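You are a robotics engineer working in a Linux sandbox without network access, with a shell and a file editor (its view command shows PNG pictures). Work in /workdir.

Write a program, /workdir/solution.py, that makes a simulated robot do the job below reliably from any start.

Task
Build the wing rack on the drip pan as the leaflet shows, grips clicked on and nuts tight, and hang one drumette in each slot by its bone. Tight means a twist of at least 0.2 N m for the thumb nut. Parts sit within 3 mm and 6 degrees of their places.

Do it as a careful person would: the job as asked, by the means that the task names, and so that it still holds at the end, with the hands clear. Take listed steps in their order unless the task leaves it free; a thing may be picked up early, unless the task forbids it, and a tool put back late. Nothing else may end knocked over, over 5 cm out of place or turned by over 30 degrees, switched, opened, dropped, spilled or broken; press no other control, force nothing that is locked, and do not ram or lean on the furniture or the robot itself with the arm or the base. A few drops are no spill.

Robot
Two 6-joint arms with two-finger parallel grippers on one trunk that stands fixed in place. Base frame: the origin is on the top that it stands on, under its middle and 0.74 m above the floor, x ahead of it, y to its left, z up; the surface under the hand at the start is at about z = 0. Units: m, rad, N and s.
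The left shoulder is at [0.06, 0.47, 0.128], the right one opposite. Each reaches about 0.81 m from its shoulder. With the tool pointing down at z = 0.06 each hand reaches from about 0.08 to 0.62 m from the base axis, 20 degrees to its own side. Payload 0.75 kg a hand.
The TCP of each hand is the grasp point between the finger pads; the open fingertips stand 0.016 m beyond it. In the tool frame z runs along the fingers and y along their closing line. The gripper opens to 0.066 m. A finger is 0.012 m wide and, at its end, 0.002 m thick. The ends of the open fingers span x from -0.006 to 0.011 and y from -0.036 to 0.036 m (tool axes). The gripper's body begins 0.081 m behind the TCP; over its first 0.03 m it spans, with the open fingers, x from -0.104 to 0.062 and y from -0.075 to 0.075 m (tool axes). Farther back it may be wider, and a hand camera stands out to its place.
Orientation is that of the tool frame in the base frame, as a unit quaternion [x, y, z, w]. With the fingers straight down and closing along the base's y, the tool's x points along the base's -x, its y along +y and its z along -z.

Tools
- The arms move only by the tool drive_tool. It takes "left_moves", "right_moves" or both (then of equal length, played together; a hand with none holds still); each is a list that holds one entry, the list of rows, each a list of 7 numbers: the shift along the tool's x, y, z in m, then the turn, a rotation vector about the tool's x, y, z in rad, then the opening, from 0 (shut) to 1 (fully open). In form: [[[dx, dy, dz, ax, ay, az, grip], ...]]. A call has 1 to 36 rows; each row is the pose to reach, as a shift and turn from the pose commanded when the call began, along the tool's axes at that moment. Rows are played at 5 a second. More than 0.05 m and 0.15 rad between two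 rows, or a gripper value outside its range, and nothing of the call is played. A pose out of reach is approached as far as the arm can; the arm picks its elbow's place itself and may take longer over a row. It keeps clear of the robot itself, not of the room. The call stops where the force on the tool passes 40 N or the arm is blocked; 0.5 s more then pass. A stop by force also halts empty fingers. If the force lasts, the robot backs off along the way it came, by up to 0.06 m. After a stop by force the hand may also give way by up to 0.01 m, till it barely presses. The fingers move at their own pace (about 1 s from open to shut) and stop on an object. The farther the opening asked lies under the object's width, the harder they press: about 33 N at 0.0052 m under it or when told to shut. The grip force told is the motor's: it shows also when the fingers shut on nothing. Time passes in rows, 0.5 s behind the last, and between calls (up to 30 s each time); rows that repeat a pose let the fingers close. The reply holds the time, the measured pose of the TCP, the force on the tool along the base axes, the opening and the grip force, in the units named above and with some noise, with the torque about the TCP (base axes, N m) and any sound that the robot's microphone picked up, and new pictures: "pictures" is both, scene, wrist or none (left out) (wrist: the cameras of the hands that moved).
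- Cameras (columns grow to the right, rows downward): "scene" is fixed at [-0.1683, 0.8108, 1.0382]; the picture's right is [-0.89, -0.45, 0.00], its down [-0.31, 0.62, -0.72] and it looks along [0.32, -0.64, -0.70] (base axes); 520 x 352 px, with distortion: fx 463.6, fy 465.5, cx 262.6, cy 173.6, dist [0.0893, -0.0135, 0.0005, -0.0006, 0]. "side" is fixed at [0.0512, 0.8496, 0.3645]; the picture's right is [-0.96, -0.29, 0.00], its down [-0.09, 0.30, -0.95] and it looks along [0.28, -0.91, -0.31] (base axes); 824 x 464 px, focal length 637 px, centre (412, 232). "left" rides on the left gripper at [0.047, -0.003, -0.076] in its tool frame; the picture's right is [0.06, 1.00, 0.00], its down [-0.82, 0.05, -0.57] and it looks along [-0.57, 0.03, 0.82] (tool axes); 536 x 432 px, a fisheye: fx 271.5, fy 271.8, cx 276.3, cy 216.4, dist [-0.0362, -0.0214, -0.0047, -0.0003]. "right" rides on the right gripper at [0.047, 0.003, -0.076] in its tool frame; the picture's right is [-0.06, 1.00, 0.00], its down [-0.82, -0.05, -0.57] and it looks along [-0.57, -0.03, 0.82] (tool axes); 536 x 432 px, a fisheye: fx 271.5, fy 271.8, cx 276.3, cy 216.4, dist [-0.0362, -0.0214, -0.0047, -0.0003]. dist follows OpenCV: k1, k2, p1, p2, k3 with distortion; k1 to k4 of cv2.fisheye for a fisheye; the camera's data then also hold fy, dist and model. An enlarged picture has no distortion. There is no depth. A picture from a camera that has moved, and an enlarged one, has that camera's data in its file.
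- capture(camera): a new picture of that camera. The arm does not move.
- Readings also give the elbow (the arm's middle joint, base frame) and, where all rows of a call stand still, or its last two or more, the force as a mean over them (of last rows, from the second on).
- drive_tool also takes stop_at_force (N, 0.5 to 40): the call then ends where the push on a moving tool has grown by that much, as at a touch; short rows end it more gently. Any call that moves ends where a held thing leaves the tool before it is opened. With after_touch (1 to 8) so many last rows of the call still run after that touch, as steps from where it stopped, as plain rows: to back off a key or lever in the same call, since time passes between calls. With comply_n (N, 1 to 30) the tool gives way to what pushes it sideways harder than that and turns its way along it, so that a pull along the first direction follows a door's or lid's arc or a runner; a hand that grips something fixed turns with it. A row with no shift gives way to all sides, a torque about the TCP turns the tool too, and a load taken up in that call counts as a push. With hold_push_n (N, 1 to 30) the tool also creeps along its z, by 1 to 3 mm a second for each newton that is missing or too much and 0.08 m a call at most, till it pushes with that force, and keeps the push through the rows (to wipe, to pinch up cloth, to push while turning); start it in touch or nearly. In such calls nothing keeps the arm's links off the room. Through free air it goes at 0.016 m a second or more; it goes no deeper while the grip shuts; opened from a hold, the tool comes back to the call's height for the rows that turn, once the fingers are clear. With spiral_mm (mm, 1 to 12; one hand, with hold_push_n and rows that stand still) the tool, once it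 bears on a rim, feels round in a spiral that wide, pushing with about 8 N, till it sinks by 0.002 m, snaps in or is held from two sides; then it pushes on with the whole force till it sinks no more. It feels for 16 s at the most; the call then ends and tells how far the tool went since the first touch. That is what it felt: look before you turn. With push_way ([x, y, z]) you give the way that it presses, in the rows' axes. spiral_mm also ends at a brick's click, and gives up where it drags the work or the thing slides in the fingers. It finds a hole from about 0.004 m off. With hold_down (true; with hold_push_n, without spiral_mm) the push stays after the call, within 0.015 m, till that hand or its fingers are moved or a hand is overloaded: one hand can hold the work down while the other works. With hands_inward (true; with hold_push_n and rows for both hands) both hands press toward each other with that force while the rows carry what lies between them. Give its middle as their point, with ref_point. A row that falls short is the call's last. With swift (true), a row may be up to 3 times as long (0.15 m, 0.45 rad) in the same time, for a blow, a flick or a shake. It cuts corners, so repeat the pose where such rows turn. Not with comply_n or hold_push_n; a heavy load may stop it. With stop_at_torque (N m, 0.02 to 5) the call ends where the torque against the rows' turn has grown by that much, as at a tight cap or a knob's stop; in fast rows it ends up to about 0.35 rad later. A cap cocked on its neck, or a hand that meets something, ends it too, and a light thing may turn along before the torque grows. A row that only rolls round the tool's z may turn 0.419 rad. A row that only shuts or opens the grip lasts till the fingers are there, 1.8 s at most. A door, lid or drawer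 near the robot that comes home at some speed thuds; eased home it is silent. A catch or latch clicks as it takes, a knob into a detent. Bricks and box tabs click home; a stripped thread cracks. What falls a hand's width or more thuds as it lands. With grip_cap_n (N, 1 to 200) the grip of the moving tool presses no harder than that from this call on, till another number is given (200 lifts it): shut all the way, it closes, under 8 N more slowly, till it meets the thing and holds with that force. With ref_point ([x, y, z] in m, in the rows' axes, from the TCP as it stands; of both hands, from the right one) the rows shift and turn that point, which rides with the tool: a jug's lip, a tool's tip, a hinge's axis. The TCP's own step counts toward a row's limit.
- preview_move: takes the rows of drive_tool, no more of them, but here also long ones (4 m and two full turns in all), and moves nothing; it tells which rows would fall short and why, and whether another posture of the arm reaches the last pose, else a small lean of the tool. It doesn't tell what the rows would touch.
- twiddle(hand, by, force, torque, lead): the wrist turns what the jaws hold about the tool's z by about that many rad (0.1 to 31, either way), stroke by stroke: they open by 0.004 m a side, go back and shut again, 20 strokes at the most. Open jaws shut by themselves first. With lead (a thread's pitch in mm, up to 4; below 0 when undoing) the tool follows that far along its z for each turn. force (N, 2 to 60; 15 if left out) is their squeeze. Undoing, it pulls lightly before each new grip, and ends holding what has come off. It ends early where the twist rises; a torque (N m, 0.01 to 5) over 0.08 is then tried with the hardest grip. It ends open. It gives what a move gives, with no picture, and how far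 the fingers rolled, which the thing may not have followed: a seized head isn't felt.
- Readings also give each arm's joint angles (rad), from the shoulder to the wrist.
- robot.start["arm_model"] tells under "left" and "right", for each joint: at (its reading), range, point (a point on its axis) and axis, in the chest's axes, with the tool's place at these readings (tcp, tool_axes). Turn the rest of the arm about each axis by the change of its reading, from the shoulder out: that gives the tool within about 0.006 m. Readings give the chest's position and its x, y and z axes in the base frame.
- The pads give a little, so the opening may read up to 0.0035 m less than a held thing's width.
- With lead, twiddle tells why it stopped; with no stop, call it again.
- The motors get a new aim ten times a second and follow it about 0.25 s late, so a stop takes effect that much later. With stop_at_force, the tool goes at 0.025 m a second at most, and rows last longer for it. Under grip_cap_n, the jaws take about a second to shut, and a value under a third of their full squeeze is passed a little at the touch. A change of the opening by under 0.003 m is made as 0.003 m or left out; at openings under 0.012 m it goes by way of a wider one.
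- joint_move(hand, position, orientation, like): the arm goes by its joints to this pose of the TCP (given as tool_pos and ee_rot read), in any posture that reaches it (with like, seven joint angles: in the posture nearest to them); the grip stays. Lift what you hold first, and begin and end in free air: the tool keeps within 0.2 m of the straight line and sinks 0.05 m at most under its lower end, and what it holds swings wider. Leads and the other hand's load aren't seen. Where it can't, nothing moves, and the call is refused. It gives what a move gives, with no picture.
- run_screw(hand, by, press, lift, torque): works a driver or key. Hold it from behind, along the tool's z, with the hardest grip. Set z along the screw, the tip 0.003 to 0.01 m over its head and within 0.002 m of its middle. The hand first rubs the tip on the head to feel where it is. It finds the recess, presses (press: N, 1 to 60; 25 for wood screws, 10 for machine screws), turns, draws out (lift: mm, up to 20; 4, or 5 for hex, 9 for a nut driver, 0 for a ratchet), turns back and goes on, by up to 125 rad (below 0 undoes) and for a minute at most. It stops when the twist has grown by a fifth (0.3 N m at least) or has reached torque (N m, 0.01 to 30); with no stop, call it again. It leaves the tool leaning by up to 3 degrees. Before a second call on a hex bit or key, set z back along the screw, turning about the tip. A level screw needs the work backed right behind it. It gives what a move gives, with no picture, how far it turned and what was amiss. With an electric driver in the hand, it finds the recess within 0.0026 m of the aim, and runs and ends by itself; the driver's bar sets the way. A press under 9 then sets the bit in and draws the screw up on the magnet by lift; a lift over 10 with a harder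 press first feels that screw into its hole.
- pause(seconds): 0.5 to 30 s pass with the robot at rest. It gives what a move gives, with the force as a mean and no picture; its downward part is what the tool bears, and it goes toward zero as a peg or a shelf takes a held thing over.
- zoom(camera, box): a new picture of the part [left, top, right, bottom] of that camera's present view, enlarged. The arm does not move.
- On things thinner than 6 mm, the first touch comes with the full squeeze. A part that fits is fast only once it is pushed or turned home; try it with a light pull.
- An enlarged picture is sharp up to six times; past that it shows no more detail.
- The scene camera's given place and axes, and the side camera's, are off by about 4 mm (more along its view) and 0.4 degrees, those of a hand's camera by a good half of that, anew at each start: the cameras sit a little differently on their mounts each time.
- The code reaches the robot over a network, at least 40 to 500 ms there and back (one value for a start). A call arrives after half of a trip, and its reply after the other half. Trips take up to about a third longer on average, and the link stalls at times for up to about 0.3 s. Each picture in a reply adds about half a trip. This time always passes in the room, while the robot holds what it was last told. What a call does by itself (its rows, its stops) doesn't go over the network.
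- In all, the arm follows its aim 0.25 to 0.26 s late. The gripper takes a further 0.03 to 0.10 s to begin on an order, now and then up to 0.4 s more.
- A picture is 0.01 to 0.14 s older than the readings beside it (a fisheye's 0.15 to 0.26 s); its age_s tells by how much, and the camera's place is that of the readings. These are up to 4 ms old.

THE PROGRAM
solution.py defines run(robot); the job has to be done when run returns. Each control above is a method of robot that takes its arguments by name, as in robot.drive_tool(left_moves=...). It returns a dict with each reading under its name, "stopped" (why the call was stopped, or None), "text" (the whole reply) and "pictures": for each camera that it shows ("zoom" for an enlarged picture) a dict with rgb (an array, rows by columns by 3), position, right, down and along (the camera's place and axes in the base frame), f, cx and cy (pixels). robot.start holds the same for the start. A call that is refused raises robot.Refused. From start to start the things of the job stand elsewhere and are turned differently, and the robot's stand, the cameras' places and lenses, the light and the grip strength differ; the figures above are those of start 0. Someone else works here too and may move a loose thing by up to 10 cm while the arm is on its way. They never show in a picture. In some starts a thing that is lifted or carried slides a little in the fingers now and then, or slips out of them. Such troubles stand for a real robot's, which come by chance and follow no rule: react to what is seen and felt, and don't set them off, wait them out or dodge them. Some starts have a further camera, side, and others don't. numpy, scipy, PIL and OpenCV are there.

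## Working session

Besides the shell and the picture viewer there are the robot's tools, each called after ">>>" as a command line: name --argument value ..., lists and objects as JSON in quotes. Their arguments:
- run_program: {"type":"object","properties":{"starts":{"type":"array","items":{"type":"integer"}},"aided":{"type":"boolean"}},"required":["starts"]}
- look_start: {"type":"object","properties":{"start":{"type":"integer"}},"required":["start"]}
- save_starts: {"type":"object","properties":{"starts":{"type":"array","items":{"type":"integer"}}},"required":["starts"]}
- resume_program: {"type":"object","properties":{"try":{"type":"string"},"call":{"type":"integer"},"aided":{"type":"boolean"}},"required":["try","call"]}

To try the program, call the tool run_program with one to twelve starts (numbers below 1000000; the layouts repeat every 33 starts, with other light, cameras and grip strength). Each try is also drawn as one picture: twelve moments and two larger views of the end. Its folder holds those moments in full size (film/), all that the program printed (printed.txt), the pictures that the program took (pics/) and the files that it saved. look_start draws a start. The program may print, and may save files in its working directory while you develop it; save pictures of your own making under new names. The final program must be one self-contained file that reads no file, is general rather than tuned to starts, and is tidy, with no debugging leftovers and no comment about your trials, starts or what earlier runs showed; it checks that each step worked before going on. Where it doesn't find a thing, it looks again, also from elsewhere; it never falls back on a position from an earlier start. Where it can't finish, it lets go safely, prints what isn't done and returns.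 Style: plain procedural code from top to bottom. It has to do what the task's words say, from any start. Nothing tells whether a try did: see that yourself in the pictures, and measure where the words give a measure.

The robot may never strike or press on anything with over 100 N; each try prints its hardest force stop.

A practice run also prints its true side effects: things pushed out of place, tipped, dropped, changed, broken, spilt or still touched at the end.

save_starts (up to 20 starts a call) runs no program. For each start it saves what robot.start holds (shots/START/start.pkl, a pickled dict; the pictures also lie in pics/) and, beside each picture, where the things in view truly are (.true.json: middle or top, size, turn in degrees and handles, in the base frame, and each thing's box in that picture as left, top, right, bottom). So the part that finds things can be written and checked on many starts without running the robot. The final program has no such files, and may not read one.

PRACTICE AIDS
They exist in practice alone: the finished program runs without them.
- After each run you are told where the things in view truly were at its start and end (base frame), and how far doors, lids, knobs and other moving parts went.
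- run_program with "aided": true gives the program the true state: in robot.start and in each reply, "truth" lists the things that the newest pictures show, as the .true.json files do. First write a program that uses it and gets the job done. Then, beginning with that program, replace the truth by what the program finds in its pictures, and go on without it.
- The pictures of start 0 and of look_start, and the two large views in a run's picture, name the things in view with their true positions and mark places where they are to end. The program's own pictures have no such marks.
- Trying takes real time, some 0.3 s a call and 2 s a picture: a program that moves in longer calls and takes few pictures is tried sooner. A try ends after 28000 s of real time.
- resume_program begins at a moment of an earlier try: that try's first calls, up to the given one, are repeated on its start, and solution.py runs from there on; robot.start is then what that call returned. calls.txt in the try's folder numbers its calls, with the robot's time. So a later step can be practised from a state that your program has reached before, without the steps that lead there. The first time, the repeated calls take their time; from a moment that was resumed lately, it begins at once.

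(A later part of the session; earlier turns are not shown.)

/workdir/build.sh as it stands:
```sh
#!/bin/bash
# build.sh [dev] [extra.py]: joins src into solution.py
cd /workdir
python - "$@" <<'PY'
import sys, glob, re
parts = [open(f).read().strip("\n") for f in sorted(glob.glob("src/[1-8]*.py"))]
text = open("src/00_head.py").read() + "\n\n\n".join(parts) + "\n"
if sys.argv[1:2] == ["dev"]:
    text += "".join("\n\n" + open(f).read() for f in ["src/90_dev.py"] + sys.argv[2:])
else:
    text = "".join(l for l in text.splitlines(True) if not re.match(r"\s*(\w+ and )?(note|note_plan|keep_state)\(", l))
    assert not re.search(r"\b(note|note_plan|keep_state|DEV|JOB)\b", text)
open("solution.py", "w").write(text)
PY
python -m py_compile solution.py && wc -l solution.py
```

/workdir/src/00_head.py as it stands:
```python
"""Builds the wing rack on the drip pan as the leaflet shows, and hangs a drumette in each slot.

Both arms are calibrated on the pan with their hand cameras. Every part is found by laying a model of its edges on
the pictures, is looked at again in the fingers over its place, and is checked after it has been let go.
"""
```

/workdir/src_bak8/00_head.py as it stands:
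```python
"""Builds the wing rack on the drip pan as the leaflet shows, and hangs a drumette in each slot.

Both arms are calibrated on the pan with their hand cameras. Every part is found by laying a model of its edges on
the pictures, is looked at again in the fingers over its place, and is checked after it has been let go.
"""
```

```bash
cd /workdir && cat src/60_handle.py
```

```text
# ---------------------------------------------------------------- choosing a grasp

def hold(height, inset, width, openings, yaws, pitches=range(-30, 41, 10), best=0, ahead=3, offsets=(0,), rolls=(0,),
         cost=0.0, force=200):
    """Ways to take a kind, as tool poses in its frame: this height on it lies so far behind the fingertips (mm, degrees)."""
    grasps = []
    for yaw, pitch, roll, offset, wide in product(yaws, pitches, rolls, offsets, openings):
        rot = turn([roll * DEG, 0, 0]) @ pointing_down(yaw * DEG, pitch * DEG)
        pos = (np.array([offset, 0, height]) - rot @ [ahead, 0, 16 - inset]) * MM
        grasps.append(dict(pose=(pos, rot), width=width * MM, opening=wide * MM, release=openings[-1] * MM, force=force,
                           cost=cost + 0.2 * (pitch < 0) + abs(pitch - best) / 50 + abs(offset) / 20 + (openings[0] - wide) / 8))
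    return grasps


ENDS, NEARLY_ENDS, SIDES, ANY_PITCH = (0, 180), (-20, 0, 20, 160, 180, 200), (0, 90, 180, 270), range(-180, 180, 10)
# the grasps with which each kind is fitted
GRASPS = dict(grip=hold(11, 6.5, 18, (34, 25), ENDS, range(-30, 31, 10)),
              cup=hold(21, 9, 45, (62, 54), ALL_ROUND),
              post=hold(72, 15, 16, (34,), SIDES, best=10),
              plate=hold(13, 7, 6, (24,), ENDS, (0, 10, 20)),
              nut=hold(11.5, 7, 26.2, (42, 35), ALL_ROUND, (0,), ahead=0.5),
              drumette=hold(75.7, 10.5, 18, (38, 29), ALL_ROUND, best=10),
              pan=hold(9, 3, 56.2, (66,), ALL_ROUND, (0, 10, 20)))
# the grasps with which a thing that lies badly is set on a better spot
SPARE_GRASPS = dict(grip=hold(11, 6.5, 18, (34, 25), ENDS, offsets=(0, -20, 20))
                    + hold(14.5, 4, 18, (34, 25), ENDS, offsets=(0, -20, 20), cost=1)
                    + hold(14.5, 4, 18, (34, 25), ENDS, offsets=(0, -20, 20), rolls=(18, -18), cost=4)
                    + hold(9, 1, 18, (32, 24), ENDS, offsets=(0, -20, 20), rolls=(90, -90)),
                    cup=hold(18, 7, 45, (62, 54), ALL_ROUND, ANY_PITCH),
                    post=[grasp for height in (90, 72, 45, 20) for grasp in hold(height, 4, 16, (34, 25), SIDES, ANY_PITCH)],
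                    plate=[],
                    nut=hold(11.5, 6, 26.2, (42, 35), ALL_ROUND, ANY_PITCH) + hold(13.5, 3, 26.2, (42, 35), ALL_ROUND, cost=1)
                    + hold(8.5, 3, 26.2, (42,), ALL_ROUND, range(120, 241, 10)),
                    drumette=hold(75.7, 4.5, 18, (38, 29), ALL_ROUND, ANY_PITCH)
                    + hold(19, 6, 34.5, (54, 45), NEARLY_ENDS, ANY_PITCH, cost=2, force=3)
                    + hold(20, 6, 37, (56, 48), NEARLY_ENDS, ANY_PITCH, rolls=(25, -25), cost=3, force=3)
                    + hold(20, 6, 41, (58, 52), NEARLY_ENDS, ANY_PITCH, rolls=(45, -45), cost=4, force=3))
# the yaws at which each kind looks the same
SYMMETRY = dict(grip=ENDS, cup=ALL_ROUND, post=SIDES, plate=ENDS, nut=ALL_ROUND, drumette=ALL_ROUND)
# the leans (about x and y, in degrees) from which a kind falls back on its foot
RIGHTING = dict(grip=((40, 0), (-40, 0)), cup=((0, 15), (0, 30)), nut=((0, 10), (0, 20)))


def plan_move(thing, start, goals, grasps, lift, suits=None):
    """The hand, grasp and goal that take a thing from start most easily, or None. Goals are (pose, cost)."""
    ignore = [one for one in THINGS if one is thing or one["seat"] and thing["name"] == "pan"]
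    things, known, options = {hand: surroundings(hand, ignore, alone=True) for hand in HANDS}, {}, []

    def cost_of(hand, pose, width, crowding=False):
        key = hand, width, crowding, (np.r_[pose[0] * 10, pose[1].ravel()].round(3) + 0.0).tobytes()
        if key not in known:
            known[key] = crowding_cost(pose, width, things[hand], lift) if crowding else posture_cost(hand, pose, width, lift)
        return known[key]

    for hand, grasp in product(HANDS, grasps):
        first = compose(start, grasp["pose"])
        if first[1][2, 2] < -0.4 and abs(first[1][2, 1]) < 0.5:
            tried = sum(plan["hand"] == hand and norm(plan["grasp"]["pose"][1] - grasp["pose"][1]) < 0.4 for plan in thing["tried"])
            cost = grasp["cost"] + cost_of(hand, first, grasp["opening"]) + tried * (tried + 1)
            for goal, extra in goals if cost < np.inf else ():
                last = compose(goal, grasp["pose"])
                if suits is None or suits(last):
                    options.append(dict(cost=cost + extra + cost_of(hand, last, grasp["release"]), thing=thing, hand=hand,
                                        grasp=grasp, goal=goal, goals=goals, place=None, first=first, last=last))
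    return cheapest(options, lambda plan: cost_of(plan["hand"], plan["first"], plan["grasp"]["opening"], True)
                    + cost_of(plan["hand"], plan["last"], plan["grasp"]["release"], True))


def free_spots(thing, lying=False):
    """Level points well apart, on the rack or the bare table, with room for a thing and the fingers round it."""
    if thing["name"] == "plate":
        return [thing["home"][0]]
    others = [one for one in THINGS if one is not thing and one["value"] is not None and not one["hand"]]
    depots = [seat_pose(place)[0] for place in DEPOTS[bool(seated("plate"))].get(thing["name"], ())]
    spots = [depot for depot in depots if all(one["seat"] or norm(one["value"][0] - depot) > 0.05 for one in others)]
    points = TABLE[::6, ::6][area((0.08, 0.46), (-0.42, 0.42))[::6, ::6]]
    placed = [(one["value"], PAN_BULK if one["name"] == "pan" else one["shape"]) for one in others]
    room = np.min([((points + 0.005 * UP) @ planes[:, :3].T + planes[:, 3]).max(1)
                   for pose, shape in placed + FIXTURES for _, planes, _, _ in solids_of(None, pose, shape)], axis=0)
    sizes = np.abs(thing["shape"]["bulk"] - thing["shape"]["middle"]).max(0)
    for k in np.argsort(-room):
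        if room[k] > max(sizes[0] + 0.02, sizes[2] * lying) and all(norm(points[k] - spot) > 0.08 for spot in spots):
            spots.append(points[k])
    return spots


def resting_goals(thing, spots):
    """The (pose, cost) in which a thing may be let go on these (point, cost) so that it comes to stand upright."""
    leans = [(0, 0), *(RIGHTING.get(thing["name"], ()) if tilt_of(pose_of(thing)[1]) > 40 * DEG else ())]
    yaws = heading(thing) + np.array(ENDS if thing["name"] == "plate" else ALL_ROUND) * DEG
    return [(resting(thing["shape"], spin(yaw) @ turn(np.array([*lean, 0]) * DEG), point), cost + norm(lean) / 15)
            for (point, cost), yaw, lean in product(spots, yaws, leans)]


def lying_goals(thing):
    """The (pose, cost) in which a thing may be laid on its side: best with its top toward an arm, to be stood up next."""
    goals, lying = [], thing["value"][1] if tilt_of(thing["value"][1]) < 135 * DEG else tilted(0, 90 * DEG)
    for point, yaw in product(free_spots(thing, lying=True), ALL_ROUND):
        rot = spin(yaw * DEG) @ lying
        arm = min((shoulder(hand) - point for hand in HANDS), key=norm)
        goals.append((resting(thing["shape"], rot, point), 3 - 3 * rot[:, 2] @ unit(flat(arm)) + 20 * abs(norm(arm) - 0.42)))
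    return goals


# ---------------------------------------------------------------- taking things up and setting them down

IN_HAND = np.array([0.8 * MM, 0.5 * MM, 0.8 * MM, 0.7 * DEG, 1.0 * DEG, 0.7 * DEG])
SLIPPED = np.array([4 * MM, 0.5 * MM, 4 * MM, 1 * DEG, 8 * DEG, 1.5 * DEG])


def refit(views, things, guesses, need=None):
    """As fit_best; a drumette first gets the oval shape that suits these views best."""
    def share(shape):
        thing["shape"] = shape
        return match(views, [thing])[0]["share"]

    thing = things[0]
    if thing["name"] == "drumette":
        set_thing(thing, *guesses[0], thing["hand"])
        thing["shape"] = max(OVAL_DRUMETTES, key=share)
    return fit_best(views, things, guesses, need_of(thing) + 0.12, need)


def guesses_in_hand(thing):
    """A held thing is where it was, or it has slid or pivoted between the pads."""
    pos, rot = thing["value"]
    pivots = [turn([0, angle * DEG, 0]) for angle in (15, -15, 30, -30)]
    down = unit(-tool_pose(thing["hand"])[1][2] * [1, 0, 1])
    shifts = [slide * MM * down for slide in range(7, 44 if thing["name"] == "post" else 15, 7)] + [(7 * MM, 0, 0), (-7 * MM, 0, 0)]
    poses = [(pos, rot)] + [(pos + shift, rot) for shift in shifts] + [(PAD + pivot @ (pos - PAD), pivot @ rot) for pivot in pivots]
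    return [((pos, rot), IN_HAND)] + [(pose, SLIPPED) for pose in poses]


def top_of(thing):
    return outline_of(thing)[:, 2].max()


def hover(hand, thing, grasp):
    """Go to where the open fingers stand well over a thing."""
    park(other(hand))
    ARM[hand]["grip"] = max(grasp["opening"] / FULL_OPENING, 0.8)
    pose = compose(pose_of(thing), grasp["pose"])
    travel(hand, backed_off(pose, top_of(thing) - pose[0][2] + 0.05))


def examine(hand, thing):
    """See from close by exactly how a thing stands."""
    pose, (_, z, _, turned) = thing["value"], STANDING[thing["name"]][:4]
    views = [wide_view(hand) if thing["name"] in ("plate", "pan") else close_view(hand, outline_of(thing), 22)]
    if thing["name"] == "pan":
        carry_along(3)
        seen = fit(views, [thing], 0.3)
        carry_along()
    else:
        seen = refit(views, [thing], [(pose, spread(4, min(z, 1.2), max(turned, 3), lean)) for lean in (0.4, 2.5)])
    if not seen or norm(thing["value"][0] - pose[0]) > 0.015 or not looks_right(views[0], thing):
        raise lose(thing)


def seize(hand, thing, grasp):
    """Come down on a thing and shut the fingers on it."""
    pose = compose(pose_of(thing), grasp["pose"])
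    ARM[hand]["grip"] = grasp["opening"] / FULL_OPENING
    move(hand, backed_off(pose, min(top_of(thing) - pose[0][2] + 0.02, 0.03)))
    miss = settle(hand, 1.5 * MM)
    if miss[2] > -0.011:
        move(hand, pose, 0.005)
        miss = settle(hand, 0.9 * MM, 1.5 * MM)
    pos, rot = compose(inverse(tool_pose(hand)), pose_of(thing))
    if norm(miss) < 0.006:
        set_grip(hand, 0, grip_cap_n=grasp["force"])
    note("take", thing["name"], "miss", miss * 1000, "width", opening(hand) * 1000, "force", LINK["reading"][hand + "_gripper_force"], "moved", (tool_pose(hand)[0] - pose[0]) * 1000)
    if not grasp["width"] - 0.005 < opening(hand) < grasp["width"] + 0.003:
        set_grip(hand, grasp["opening"])
        move(hand, backed_off(pose, top_of(thing) - pose[0][2] + 0.04))
        raise Trouble(f"the fingers missed the {thing['name']}") if thing["seat"] else lose(thing)
    centred, square_on = inverse(grasp["pose"])
    pitched = turn(turn_vector(rot @ square_on.T) * [0, 1, 0])
    set_thing(thing, ([pos[0], centred[1], pos[2]], pitched @ square_on), IN_HAND, hand)
    thing["width"] = opening(hand)


def take(plan):
    hand, thing = plan["hand"], plan["thing"]
    thing["plan"] = plan
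    thing["tried"].append(plan)
    hover(hand, thing, plan["grasp"])
    examine(hand, thing)
    seize(hand, thing, plan["grasp"])


def tool_for(thing, goal):
    return compose(goal, inverse(thing["value"]))


def let_go(hand):
    """Open a little and draw the hand clear. A thing that has entered its place counts as seated, till it is looked at."""
    thing = held_by(hand)
    thing["seat"] = thing["plan"]["place"] if engaged(thing) else None
    set_thing(thing, pose_of(thing), spread(1.5, 1, 1.5, 1))
    press(hand, 0)
    set_grip(hand, thing["plan"]["grasp"]["release"])
    pos, rot = aim_of(hand)
    if abs(rot[2, 1]) > 0.6:
        move(hand, (pos - 0.03 * unit(flat(rot[:, 2])), rot), 0.006)
    move(hand, backed_off(aim_of(hand), max(top_of(thing) - pos[2], 0) + 0.045))
    ARM[hand]["grip"] = 1.0


def put_away(hand, goals=()):
    """Set the held thing down at the easiest of these (pose, cost) or on any free spot; upright, if that can be done."""
    thing = held_by(hand)
    width, things, spots = thing["plan"]["grasp"]["release"], surroundings(hand, alone=True), free_spots(thing)
    goals = [*goals, *resting_goals(thing, [(spot, 6) for spot in spots])]
    for look in (True, False):
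        poses = [(tool_for(thing, goal), cost) for goal, cost in goals]
        for spot, yaw in product(spots, ALL_ROUND):
            pos, rot = tool_for(thing, resting(thing["shape"], pointing_down(yaw * DEG) @ thing["value"][1], spot))
            poses.append((raised((pos, rot), max(0.02 - pos[2], 0)), 20))
        best = cheapest([dict(pose=pose, cost=cost + posture_cost(hand, pose, width, 0.02)) for pose, cost in poses],
                        lambda option: crowding_cost(option["pose"], width, things, 0.02), np.inf)
        if not best:
            raise Trouble(f"there is no room to set the {thing['name']} down")
        note("put away", thing["name"], best["cost"], best["pose"][0] * 1000, "tool", best["pose"][1][:, 2] * 10)
        travel(hand, raised(best["pose"], 0.02))
        if look:
            refit([close_view(hand, outline_of(thing), 40)], [thing], guesses_in_hand(thing), 0.3)
    move(hand, raised(best["pose"], 0.004), 0.008)
    settle(hand, 1.5 * MM, 2 * MM)
    rise(hand, -0.004, 0.003)
    press(hand, 2)
    note("   low", lowest_of(pose_of(thing), thing["shape"]) * 1000, LINK["reading"][hand + "_ft_force"])
    let_go(hand)
    thing["inspected"] = tilt_of(thing["value"][1]) < 5 * DEG


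# ---------------------------------------------------------------- places on the pan

# how far a fitted part may stand from its drawn place
SEAT_PLAY = dict(grip=spread(0.7, 0.5, 1, 1), cup=spread(0.7, 0.5, 0, 0.2), post=spread(0.25, 0.6, 0.7, 0.5),
                 plate=spread(1, 0.7, 0.4, 0.3), nut=spread(1, 1, 0, 0.5), drumette=spread(2, 1.5, 0, 3))
# how high over its place each kind enters it
DEPTH = dict(grip=(RIB_TOP - TAB_TOP) * MM, cup=(RING_TOP - PAN_FLOOR) * MM, post=(SOCKET_TOP - PAN_FLOOR) * MM,
             plate=(STUD_TOP - SHOULDER) * MM, nut=(STUD_TOP - SHOULDER - PLATE_TOP) * MM, drumette=18 * MM)


def seat(x=0.0, y=0.0, z=0.0):
    """A place on the pan, in mm."""
    return np.array([x, y, z]) * MM, np.eye(3)


# where things may be set down between two grasps, before the plate is on and after
PAN_DEPOTS = [seat(x, y, PAN_FLOOR) for x in (-75, 75) for y in (-42, 42)]
DEPOTS = dict(grip=PAN_DEPOTS, cup=PAN_DEPOTS), dict(nut=[seat(x, 0, RACK_TOP) for x in (-92, 92)])


def seat_pose(place):
    return compose(named("pan")[0]["value"], place)


def occupant(name, place):
    return next((thing for thing in seated(name) if norm(thing["seat"][0] - place[0]) < MM), None)


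def carry_along(shift=0.0):
    """Allow for a shift of the pan by so many mm, and put the fitted parts where that leaves them."""
    pan, cov = named("pan")[0], BELIEF["cov"]
    loosen(pan, spread(shift, 0.02 * shift, shift / 3, 0.01 * shift))
    for thing in THINGS:
        if thing["seat"] and not thing["hand"]:
            thing["value"] = seat_pose(thing["seat"])
            lever = twists_of(pan["value"][0] - thing["value"][0], np.eye(3))
            cov[thing["index"], :] = lever @ cov[pan["index"], :]
            cov[:, thing["index"]] = cov[:, pan["index"]] @ lever.T
            loosen(thing, SEAT_PLAY[thing["name"]])


def bearers(name, place):
    """The parts that this kind rests on, or that show best where those are."""
    if name == "nut":
        return [post for post in seated("post") if norm(flat(post["seat"][0] - place[0])) < 0.01] + seated("plate")
    return seated("plate") if name == "drumette" else (seated("post") if name == "plate" else []) + named("pan")


def target(name, place):
    """The pose of a place, as the parts that bear it truly stand."""
    parts = bearers(name, place)
    base = parts[-1]
    pos, rot = compose(base["value"], compose(inverse(base["seat"]), place) if base["seat"] else place)
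    tips = sorted((spot_on(post, z=STUD_TOP * MM) for post in parts[:-1]), key=lambda tip: tip[0])
    if len(tips) == 2:
        rot = spin(bearing(tips[1] - tips[0]) - heading(base)) @ rot
    return (flat(np.mean(tips, axis=0)) + pos * UP if tips else pos), rot


def off_target(thing, place):
    """How far a thing is from a place, along the pan's axes."""
    return (pose_of(thing)[0] - target(thing["name"], place)[0]) @ named("pan")[0]["value"][1]


def engaged(thing):
    """Whether a thing has entered the place that it is meant for."""
    if not thing["plan"]["place"]:
        return False
    off = off_target(thing, thing["plan"]["place"])
    return thing["clicked"] or norm(off[:2]) < 0.015 and off[2] < DEPTH[thing["name"]] - 0.003


def find_pan():
    """Find the pan anew, and with it all that is fitted to it."""
    pan, views = named("pan")[0], []
    pose, pan["lost"] = (flat(pan["value"][0]), spin(heading(pan))), False
    for view in views_round(pose[0]):
        views.append(view)
        set_thing(pan, pose, spread(1))
        carry_along(10)
        if not fit(views[-2:], [pan] + seated("plate"), 0.33) and (len(views) < 3 or spot([pan], views, around(pose[0], 0.15))):
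            set_thing(pan, pose, spread(10))
        else:
            return carry_along()
    raise Trouble("the pan is not to be seen")


def side_views(hand):
    """Both ends of the rack, seen from beside it."""
    views = []
    for x in (-90, 90):
        middle = seat_pose(seat(x, 0, 110))[0]
        views.append(look_from(hand, middle, bearing(middle - shoulder(hand)), 0.29, 35 * DEG, 20 * DEG))
        views += [close_view(hand, np.vstack([outline_of(post, low=0.07), spot_on(post, z=0.185)]), 25) for post in seated("post")]
    return views


def sight(thing, place, views, shift=4):
    """See exactly how the held thing and its place stand."""
    parts = bearers(thing["name"], place)
    carry_along(shift)
    if not fit(views, parts[-1:], 0.3):
        raise lose(named("pan")[0])
    carry_along(0.5)
    if not any(refit(views, [thing, *some], guesses_in_hand(thing), 0.28) for some in (parts, parts[-1:])):
        raise Trouble(f"the {thing['name']} does not show between the fingers")


def take_aim(hand, thing, place, height):
    """Hold the thing at this height over a place, and look at both."""
    name = thing["name"]
    pos, rot = raised(tool_for(thing, target(name, place)), height)
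    if name == "plate":
        travel(hand, (pos, rot))
        views = [wide_view(hand)] + side_views(other(hand))
    elif name == "drumette":
        travel(hand, (pos, rot))
        views = [wide_view(hand), close_view(hand, outline_of(thing), 40)]
    else:
        travel(hand, (pos - 0.015 * unit(flat(rot[:, 0])), rot))
        patch = seat_pose(place)[0] + DEPTH[name] * UP + 0.02 * np.array([[1, 1, 0], [1, -1, 0], [-1, 1, 0], [-1, -1, 0]])
        views = [wide_view(hand), close_view(hand, np.vstack([outline_of(thing, high=0.03), patch]))]
    sight(thing, place, views)
    if spare_reach(hand, tool_for(thing, target(name, place))) < -0.002:
        raise Trouble(f"the {name} cannot be brought to its place as it is held")


def bring(hand, thing, place, height, step, rest=0):
    """Move the held thing straight to this height over a place. Tells how high over it the thing then is."""
    move(hand, raised(tool_for(thing, target(thing["name"], place)), height), step, rest)
    return off_target(thing, place)[2]


def dip(hand, thing, place):
    """Bring the held thing down on the mouth of its place. Tells whether it went in."""
    depth = DEPTH[thing["name"]]
    press(hand, 0)
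    bring(hand, thing, place, depth + 0.005, 0.006)
    settle(hand, 0.6 * MM, 2 * MM, thing["value"][0], 0.003 if thing["name"] == "plate" else 0.009)
    if bring(hand, thing, place, depth - 0.006, 0.003, rest=1) > depth - 0.003:
        note("   first", off_target(thing, place) * 1000)
        press(hand, 4)
        if not engaged(thing):
            note("   pressed", off_target(thing, place) * 1000)
            jiggle(hand)
    note("enter", thing["name"], "miss", DEV["miss"] * 1000, "off", off_target(thing, place) * 1000, "depth", depth * 1000, "turn", turn_vector(pose_of(thing)[1] @ target(thing["name"], place)[1].T) / DEG)
    return engaged(thing)


def astray(thing, place):
    """Whether the hand has been led so far aside that the thing cannot be in its place."""
    return norm(off_target(thing, place)[:2]) > 0.0045


def sink(hand, thing, place, stop):
    """Lower the held thing step by step to the height stop, as long as it follows. Tells whether it did."""
    height, aim = off_target(thing, place)[2], np.inf
    while aim > stop:
        aim = max(height - 0.009, stop)
        height = bring(hand, thing, place, aim, 0.004)
        note("   sink", off_target(thing, place) * 1000)
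        if height > aim + 0.006 or astray(thing, place):
            return False
    return True


def jiggle(hand):
    """Shake the hand gently, so that what it holds finds its way past an edge."""
    pos, rot = aim_of(hand)
    waves = np.sin(np.outer(np.linspace(0, 2 * np.pi, 25), (1, 3, 2))) * (2 * MM, 1.5 * MM, 2.5 * DEG)
    follow(hand, [(pos + [x, y, 0], spin(yaw) @ rot) for x, y, yaw in waves], rest=1)


def lower_into(hand, thing, place, force, stop=0.0, short=0.003):
    """Lower the held thing into its place, down to the height stop or at most short of it, and press it there."""
    depth = DEPTH[thing["name"]]
    for _ in range(3):
        take_aim(hand, thing, place, depth + (0.055 if thing["name"] == "plate" else 0.018))
        entered = any(dip(hand, thing, place) for _ in range(2))
        if entered and not sink(hand, thing, place, stop) and not astray(thing, place):
            jiggle(hand)
            note("   jiggled", off_target(thing, place) * 1000)
            sink(hand, thing, place, stop)
        if entered and not astray(thing, place):
            press(hand, force)
            note("home", thing["name"], "off", off_target(thing, place) * 1000, LINK["reading"][hand + "_ft_force"])
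            if thing["clicked"] or off_target(thing, place)[2] < stop + short:
                return
        press(hand, 0)
        bring(hand, thing, place, depth + 0.012, 0.005)
    raise Trouble(f"the {thing['name']} does not go into its place")


def look_at_place(thing):
    """Find a seated thing at its place, from over it and if need be from other sides."""
    name, hand, place = thing["name"], thing["plan"]["hand"], thing["seat"]
    support, turned, off = bearers(name, place)[-1:], STANDING[name][3] / 2, flat(thing["value"][0] - target(name, place)[0])
    carry_along()
    hover(hand, thing, thing["plan"]["grasp"])
    for swing in (0, 0.9, -0.9):
        middle = flat(middle_of(thing)) + top_of(thing) * UP
        views = [look_from(hand, middle, bearing(middle - shoulder(hand)) + swing, 0.19, 15 * DEG, 5 * DEG) if swing else wide_view(hand)]
        carry_along(8 if swing else 4)
        if name != "plate":
            fit(views, support, 0.3)
            views.append(close_view(hand, outline_of(thing), 25))
        pose = target(name, place)
        guesses = [(pose, spread(3, 0.8 if name == "drumette" else 2, turned, 1.5)),
                   (raised(pose, DEPTH[name] / 3), spread(5, 5, turned, 4)), ((pose[0] + off, pose[1]), spread(5, 2, turned, 4))]
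        if refit(views, [thing] + support * (name != "plate"), guesses, 0.3) and looks_right(views[0], thing):
            note("seated", name, off_target(thing, place) * 1000, "lean", turn_vector(thing["value"][1] @ pose[1].T) / DEG)
            return
    raise lose(thing)
```

```bash
cd /workdir && cat src/70_job.py src/80_main.py; cat x.py
```

```text
# ---------------------------------------------------------------- fitting each kind

THREAD, THREAD_PITCH = 6 * MM, 1 * MM


def click_on(hand, grip, place):
    lower_into(hand, grip, place, 24, short=0.006)
    for force in (31, 37):
        if not grip["clicked"]:
            press(hand, force)


def set_in_ring(hand, cup, place):
    lower_into(hand, cup, place, 6, short=0.004)


def plug_in(hand, post, place):
    lower_into(hand, post, place, 12, short=0.022)


def lay_on_posts(hand, plate, place):
    lower_into(hand, plate, place, 5)


def start_on_stud(hand, nut, place):
    lower_into(hand, nut, place, 3, stop=THREAD)
    press(hand, 0)
    run_down(hand, nut, 30, 0.41, 10)


def run_down(hand, nut, angle, step, force):
    """Turn the held nut on its stud by about this angle, stroke by stroke. Tells whether it got snug."""
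    grasp, place = nut["plan"]["grasp"], nut["plan"]["place"]
    pose = compose((pose_of(nut)[0], target("nut", place)[1]), grasp["pose"])
    height, width = max(off_target(nut, place)[2], 0), grasp["width"] + 0.012
    things = surroundings(hand, [one for one in THINGS if one["seat"]])
    half = next((half for half in np.arange(1.4, 0.6, -0.1) if abs(roll_of(hand, pose)) + half < 2.95 and all(
        clearance(turned_by(pose, way * half), width, things) > 0.012 for way in (1, -1))), 0.6)
    for stroke in range(round(angle / (2 * half))):
        roll(hand, -2 * half if stroke else -half, width)
        move(hand, turned_by(raised(pose, -min(stroke * half / np.pi * THREAD_PITCH, height)), -half), 0.005)
        settle(hand, 1.5 * MM, 3 * MM, roll=0.05)
        stopped = roll(hand, 2 * half, 0, step, grip_cap_n=force, stop_at_torque=0.2)
        note("   stroke", half, DEV["miss"] * 1000, (tool_pose(hand)[0] - aim_of(hand)[0]) * 1000, twist_on(hand), opening(hand) * 1000)
        if stopped:
            return "torque" in stopped
    return False


def twist_on(hand):
    return LINK["reading"][hand + "_wrist_torque"][2]


def twist_home(hand, friction, least):
    """Twist the held nut on in small steps. Tells whether it has twice withstood the least twist."""
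    twists, stopped = [], None
    press(hand, 5)
    while len(twists) < 10 and sum(twist > 0.34 for twist in twists) < 2 and not stopped:
        stopped = roll(hand, 0.09, 0, 0.04)
        twists.append(twist_on(hand) - friction)
    note("twists", np.array(twists) * 100, "friction", friction, opening(hand) * 1000)
    return sum(twist > least for twist in twists) >= 2


def hang(hand, drumette, place):
    """Slide the bone into its slot from the side."""
    def out(distance):
        return place[0] + [0, distance * np.sign(place[0][1]), 0], place[1]

    take_aim(hand, drumette, out(0.05), 0.07)
    for _ in range(2):
        bring(hand, drumette, out(0.05), 0.01, 0.015)
        bring(hand, drumette, out(0.028), 0.01, 0.01)
        settle(hand, 1.2 * MM, 2.5 * MM, neck_in_hand(drumette))
        if slide_home(hand, drumette, place, 0.01):
            return
    bring(hand, drumette, out(0.05), 0.01, 0.01)
    raise Trouble("the bone does not go into its slot")


def neck_in_hand(drumette):
    return drumette["value"][0] + drumette["value"][1][:, 2] * 0.064


def slide_home(hand, drumette, place, lift):
    """Slide the bone to the end of its slot and lower the knuckle as far as the fingers allow. Tells whether it is in."""
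    bring(hand, drumette, place, lift, 0.006, rest=1)
    sight(drumette, place, [wide_view(hand), close_view(hand, outline_of(drumette, low=0.03), 40)], shift=2)
    note("hang in", off_target(drumette, place) * 1000, LINK["reading"][hand + "_ft_force"])
    if norm(off_target(drumette, place)[:2]) > 0.008:
        return False
    goal = target("drumette", place)
    room = lowest_of(tool_for(drumette, goal), fingers_shape(29)) - goal[0][2] - KNUCKLE * MM
    bring(hand, drumette, place, max(0.0015 - room, 0.001), 0.004)
    settle(hand, 1.0 * MM, 2 * MM, neck_in_hand(drumette))
    note("hang down", off_target(drumette, place) * 1000, "room", room * 1000, LINK["reading"][hand + "_ft_force"])
    return True


def push_deeper(drumette):
    """Take a drumette that hangs short of its place by the top of its knuckle, and slide it home."""
    hand, grasp = drumette["plan"]["hand"], drumette["plan"]["grasp"]
    hover(hand, drumette, grasp)
    seize(hand, drumette, dict(grasp, pose=raised(grasp["pose"], 0.007)))
    rise(hand, 0.004, 0.003)
    drumette["pushed"] = True
    slide_home(hand, drumette, drumette["seat"], 0.004)
    let_go(hand)


def from_outside(pose):
    """The fingers close along the rack, and the hand's camera is on the side away from it."""
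    return (pose[1][:, 0] @ named("pan")[0]["value"][1][:, 1]) * np.sign(on_pan(pose[0])[1]) > 0.75


# per kind: how it is fitted, which tool poses suit that, and how high over its place it may be seen afterwards
FITTING = dict(grip=(click_on, None, 1.5 * MM), cup=(set_in_ring, None, 2.5 * MM), post=(plug_in, None, 2.5 * MM),
               plate=(lay_on_posts, None, 2.5 * MM), nut=(start_on_stud, lambda pose: pose[1][0, 0] < -0.8, THREAD + 3 * MM),
               drumette=(hang, from_outside, 4 * MM))


# ---------------------------------------------------------------- the steps of the leaflet
# Each step makes one try from whatever state it meets, and tells whether its aim is reached.

def candidates(name, place):
    """The loose things that may go to this place, each found and looked at: those on the pan, the nearest, the rest."""
    loose = [thing for thing in named(name) if not thing["seat"]]
    for thing in loose:
        if thing["lost"] or thing["value"] is None or not (thing["inspected"] or inspect(thing)):
            find_again(thing)
    if name == "drumette":
        loose = sorted(loose, key=lambda thing: -thing["value"][0][1] * np.sign(place[0][1]))[:(len(loose) - 1) % 6 + 1]
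    loose.sort(key=lambda thing: norm(thing["value"][0] - seat_pose(place)[0]))
    inside = [(np.abs(on_pan(middle_of(thing)))[:2] < (0.16, 0.095)).all() for thing in loose]
    beside = [thing for thing, within in zip(loose, inside) if not within]
    return [thing for thing, within in zip(loose, inside) if within], beside[:2], beside[2:]


def first_moves(name, loose, place):
    """For these loose things, the first moves of the ways to the place. Such a move may end on a free spot."""
    def direct(thing, start):
        plan = plan_move(thing, start, goals, GRASPS[name], lift, FITTING[name][1])
        return plan and dict(plan, place=(place[0], named("pan")[0]["value"][1].T @ plan["goal"][1]))

    release, lift = raised(place, 0.008 if name == "drumette" else 0), DEPTH[name] + 0.006
    goals = [(seat_pose(turned_by(release, yaw * DEG)), 0) for yaw in SYMMETRY[name]]
    plans = [direct(thing, thing["value"]) for thing in loose]
    for thing in loose if all(not plan or plan["cost"] > 6 for plan in plans) else ():
        onward = [(spot, direct(thing, (spot, np.eye(3)))) for spot in free_spots(thing)]
        spots = [(spot, plan["cost"] + 2) for spot, plan in onward if plan]
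        plans.append(plan_move(thing, thing["value"], resting_goals(thing, spots), SPARE_GRASPS[name], lift))
    if not any(plans):
        plans = [plan_move(thing, thing["value"], lying_goals(thing), SPARE_GRASPS[name], lift)
                 for thing in loose if tilt_of(thing["value"][1]) > 60 * DEG]
    return [plan for plan in plans if plan]


def plan_route(name, place):
    """The easiest first move that brings a thing of this kind on its way to the place."""
    groups = candidates(name, place)
    for loose in groups:
        plans = first_moves(name, loose, place)
        if plans:
            note_plan(name, min(plans, key=lambda plan: plan["cost"]))
            return min(plans, key=lambda plan: plan["cost"])
    keep_state("noplan%d" % DEV["calls"])
    for thing in sum(groups, []):
        thing["inspected"] = False
    raise Trouble(f"no {name} can be taken hold of")


def sits_right(thing):
    """Whether a seated thing is seen where it belongs."""
    name, place = thing["name"], thing["seat"]
    look_at_place(thing)
    off, lean = off_target(thing, place), tilt_of(target(name, place)[1].T @ thing["value"][1])
    if name == "drumette":
        off, lean = off + (thing["value"][1][:, 2] - UP) @ named("pan")[0]["value"][1] * 0.06, 0
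    return norm(off[:2]) < (6 if thing["pushed"] else 3) * MM and off[2] < FITTING[name][2] and lean < 4.5 * DEG


def install(name, place):
    """Bring a thing of this kind to its place."""
    thing = occupant(name, place)
    if not thing:
        plan = plan_route(name, place)
        hand, thing = plan["hand"], plan["thing"]
        take(plan)
        lift_out(hand, DEPTH[name] + 0.006)
        keep_state("holding")
        if not plan["place"]:
            put_away(hand, plan["goals"])
            thing["tried"].pop()
            return False
        FITTING[name][0](hand, thing, plan["place"])
        let_go(hand)
        if not thing["seat"]:
            raise lose(thing)
    if thing["clicked"] or sits_right(thing):
        return True
    if name == "drumette" and engaged(thing):
        push_deeper(thing)
    else:
        thing.update(seat=None, inspected=False)
    return False


def screw_down(place):
    """Start a nut on its stud, then with fresh grips turn it snug and tight."""
    snug, least = False, 0.27
    for _ in range(10):
        if not install("nut", place):
            return False
        nut = occupant("nut", place)
        hand, down = nut["plan"]["hand"], off_target(nut, place)[2] < 3 * MM
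        for angle in (-0.3, 0.3) if snug else ():
            roll(hand, angle, FULL_OPENING)
        friction = twist_on(hand)
        seize(hand, nut, nut["plan"]["grasp"])
        if snug:
            tight, snug, least = twist_home(hand, friction, least), False, max(least - 0.03, 0.21)
        else:
            tight, snug = False, run_down(hand, nut, 13, 0.12, 200)
        let_go(hand)
        if tight and down:
            return True
    return False


def working_place(pan):
    """The pose of the pan, near its present one, in which the arms reach all of the rack best."""
    pos, yaw = pan["value"][0], heading(pan)
    things = [(pose_of(one), one["shape"]) for one in THINGS if one["value"] is not None and one is not pan and not one["seat"]] + FIXTURES
    free = min(least_gap([(pan["value"], PAN_BULK)], things), 0.008)

    def worth(pose):
        far, near, middle = (pose[0] + pose[1] @ [x * MM, 0, 0.15] for x in (SOCKET_X, -SOCKET_X, 0))
        margins = [max(spare_reach(hand, (far, pointing_down(0))) - 0.006 * (hand == "left") for hand in HANDS),
                   spare_reach("right", (far, pointing_down(90 * DEG, 25 * DEG))),
                   spare_reach("left", (middle, pointing_down(0, 20 * DEG))), norm(near[:2]) - 0.11]
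        return min(*margins, 0.015) - 0.05 * abs(pose[0][1] - pos[1]) - 0.02 * abs(bearing(pose[1][:, 0]))

    poses = [(np.array([x, pos[1] + dy, 0]), spin(yaw + change)) for x in np.arange(0.225, 0.28, 0.005)
             for dy in np.arange(-0.06, 0.041, 0.005) for change in np.arange(-12, 13, 2) * DEG]
    for goal in sorted(poses, key=worth, reverse=True):
        way = [(pos + share * (goal[0] - pos), spin(yaw + share * (bearing(goal[1][:, 0]) - yaw))) for share in (1, 0.75, 0.5, 0.25)]
        if all(least_gap([(pose, PAN_BULK)], things) >= free - MM for pose in way):
            note("working place", goal[0] * 1000, bearing(goal[1][:, 0]) / DEG, worth(goal) * 1000, "from", pos * 1000, yaw / DEG)
            return goal
    raise Trouble("there is no room to draw the pan nearer")


def draw_pan_nearer():
    """Slide the pan by its ring to where both posts are in reach from straight above."""
    pan = named("pan")[0]
    goal = working_place(pan)
    plan = plan_move(pan, pan["value"], [(goal, 0)], GRASPS["pan"], 0.025)
    if not plan:
        raise Trouble("the pan cannot be taken hold of")
    hand = plan["hand"]
    take(plan)
    for _ in range(4):
        miss, (pos, rot) = flat(goal[0] - pose_of(pan)[0]), aim_of(hand)
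        note("slide", miss * 1000, (bearing(goal[1][:, 0]) - heading(pan)) / DEG)
        if norm(miss) > 2 * MM:
            move(hand, (pos + miss, spin(bearing(goal[1][:, 0]) - heading(pan)) @ rot), 0.006)
    pos, rot = tool_pose(hand)
    move(hand, (flat(pos) + aim_of(hand)[0] * UP, rot), 0.005)
    let_go(hand)
    set_thing(pan, (flat(pan["value"][0]), spin(heading(pan))), spread(1, 0.2, 2))
    rise(hand, 0.06)
    examine(hand, pan)
    return norm(pan["value"][0] - goal[0]) < 0.008


def steps():
    drumettes = [(f"{hand} drumette {k + 1}", seat((2.5 - k) * SLOT_PITCH, side_of(hand) * SLOT_SEAT, RACK_TOP - KNUCKLE))
                 for hand in HANDS for k in range(6)]
    return ([("finding the parts", survey)]
            + [(f"grip {k + 1}", install, "grip", seat(0, y, TAB_TOP)) for k, y in enumerate((-RIB_Y, RIB_Y))]
            + [("steam cup", install, "cup", seat(0, 0, PAN_FLOOR)), ("drawing the pan into reach", draw_pan_nearer)]
            + [(f"post {k + 1}", install, "post", seat(x, 0, PAN_FLOOR)) for k, x in enumerate((-SOCKET_X, SOCKET_X))]
            + [("plate", install, "plate", seat(0, 0, PLATE_FOOT))]
            + [(f"nut {k + 1}", screw_down, seat(x, 0, RACK_TOP)) for k, x in enumerate((-SOCKET_X, SOCKET_X))]
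            + [(label, install, "drumette", place) for label, place in drumettes]
            + [(f"last look at {label}", install, "drumette", place) for label, place in drumettes])
def recover():
    """After trouble: get the hands empty and clear, and know where the pan is."""
    call("pause", seconds=1)
    for hand in HANDS:
        thing = held_by(hand)
        if thing and (thing["name"] == "pan" or engaged(thing)):
            thing["lost"] = thing["name"] == "pan"
            let_go(hand)
        elif slipped_out(hand):
            lose(thing)
            let_go(hand)
        elif thing:
            press(hand, 0)
            lift_out(hand, 0.02)
        elif clearance(aim_of(hand), opening(hand), surroundings(hand, alone=True)) < 0.01:
            set_grip(hand, opening(hand) + 0.008)
            move(hand, backed_off(aim_of(hand), 0.05))
    if named("pan")[0]["lost"]:
        find_pan()
    for hand in filter(held_by, HANDS):
        put_away(hand)


def accomplish(step, *details):
    """Try a step until it has worked. Tells whether it has."""
    troubled = False
    for thing in THINGS:
        thing["tried"] = []
    for _ in range(10):
        try:
            if troubled:
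                recover()
            troubled = False
            if step(*details):
                return True
        except (Trouble, ValueError) as trouble:
            print("Trouble:", trouble)
            note("TROUBLE", trouble)
            troubled = True
    return False


def stand_clear():
    recover()
    for hand in HANDS:
        park(hand)
    return True


def work_through(pending):
    for label, *step in list(pending):
        note("STEP", label)
        if not accomplish(*step):
            break
        pending.pop(0)
        keep_state(JOB.update(done=label) or label.replace(" ", "_"))
    if not accomplish(stand_clear):
        print("The hands could not be drawn clear.")
    print("Not done: " + ", ".join(label for label, *_ in pending) if pending else "The rack is built and all twelve drumettes hang.")


def run(robot):
    set_up(robot)
    work_through(steps())
INJ = dict(left=None, rng=None, p={})
_take0, _follow0, _let_go0, _set_up0 = take, follow, let_go, set_up
P_ASSEMBLY, P_DRUMETTE, SHARE = 0.3, 0.45, 0.45


def set_up(robot):
    _set_up0(robot)
    INJ["rng"] = np.random.default_rng(int(abs(sum(robot.start["left_tool_pos"]) * 1e4)) + int(robot.start["pictures"]["scene"]["rgb"].sum()) % 100000)
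    INJ["assembly"] = INJ["rng"].random() < SHARE


def take(plan):
    _take0(plan)
    thing = plan["thing"]
    p = 0 if thing["name"] == "pan" else P_DRUMETTE if thing["name"] == "drumette" else P_ASSEMBLY * INJ["assembly"]
    INJ["left"] = None
    if "dropped" not in thing:
        thing["dropped"] = INJ["rng"].random() < p
        if thing["dropped"]:
            INJ["left"] = int(INJ["rng"].integers(3, 46))


def let_go(hand):
    INJ["left"] = None
    _let_go0(hand)


def follow(hand, poses, rest=0):
    thing = held_by(hand)
    if thing and INJ["left"] is not None:
        n, INJ["left"] = INJ["left"], INJ["left"] - len(poses)
        if INJ["left"] <= 0:
            INJ["left"] = None
            _follow0(hand, poses[:n])
            note("DROP", thing["name"], pose_of(thing)[0] * 1000, "on pan", (pose_of(thing)[0] - named("pan")[0]["value"][0]) @ named("pan")[0]["value"][1] * 1000)
            ARM[hand]["grip"] = min((opening(hand) + 0.012) / FULL_OPENING, 1)
            _follow0(hand, (poses[n:] + poses[-1:] * 2)[:2], 1)
            try:
                set_grip(hand, 0)
            except Trouble:
                pass
            take_stock(hand)
            raise Trouble("injected drop")
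    _follow0(hand, poses, rest)


def accomplish(step, *details):
    troubled = False
    for thing in THINGS:
        thing["tried"] = []
    failures = 0
    for _ in range(10):
        try:
            if troubled:
                recover()
            troubled = False
            if step(*details):
                return True
        except (Trouble, ValueError) as trouble:
            note("TROUBLE", trouble)
            troubled = True
            failures += 1 + ("not to be seen" in str(trouble)) + ("taken hold" in str(trouble))
            if failures > 5:
                break
    return False


def work_through(pending):
    for label, *step in list(pending):
        if label.startswith("last"):
            break
        if label.startswith("nut"):
            step = [install, "nut", step[1]]
        note("STEP", label)
        if not accomplish(*step):
            print("FAILED", label)
            note("FAILED", label)
            bad = [t for t in named("drumette") if not t["seat"] and (t["lost"] or t["value"] is None or tilt_of(t["value"][1]) > 0.5)]
            if "drumette" not in label or not bad:
                break
            accomplish(stand_clear)
            THINGS[:] = [t for t in THINGS if t is not bad[0]]
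            if not bad[0]["lost"] and bad[0]["value"] is not None:
                FIXTURES.append((bad[0]["value"], bad[0]["shape"]))
        JOB["done"] = label; keep_state(label.replace(" ", "_"))
    accomplish(stand_clear)
```

```bash
cd /workdir && rm -rf src_bak9 && cp -r src src_bak9 && ./build.sh dev && grep -c INJ solution.py
```

```text
2573 solution.py
0
```

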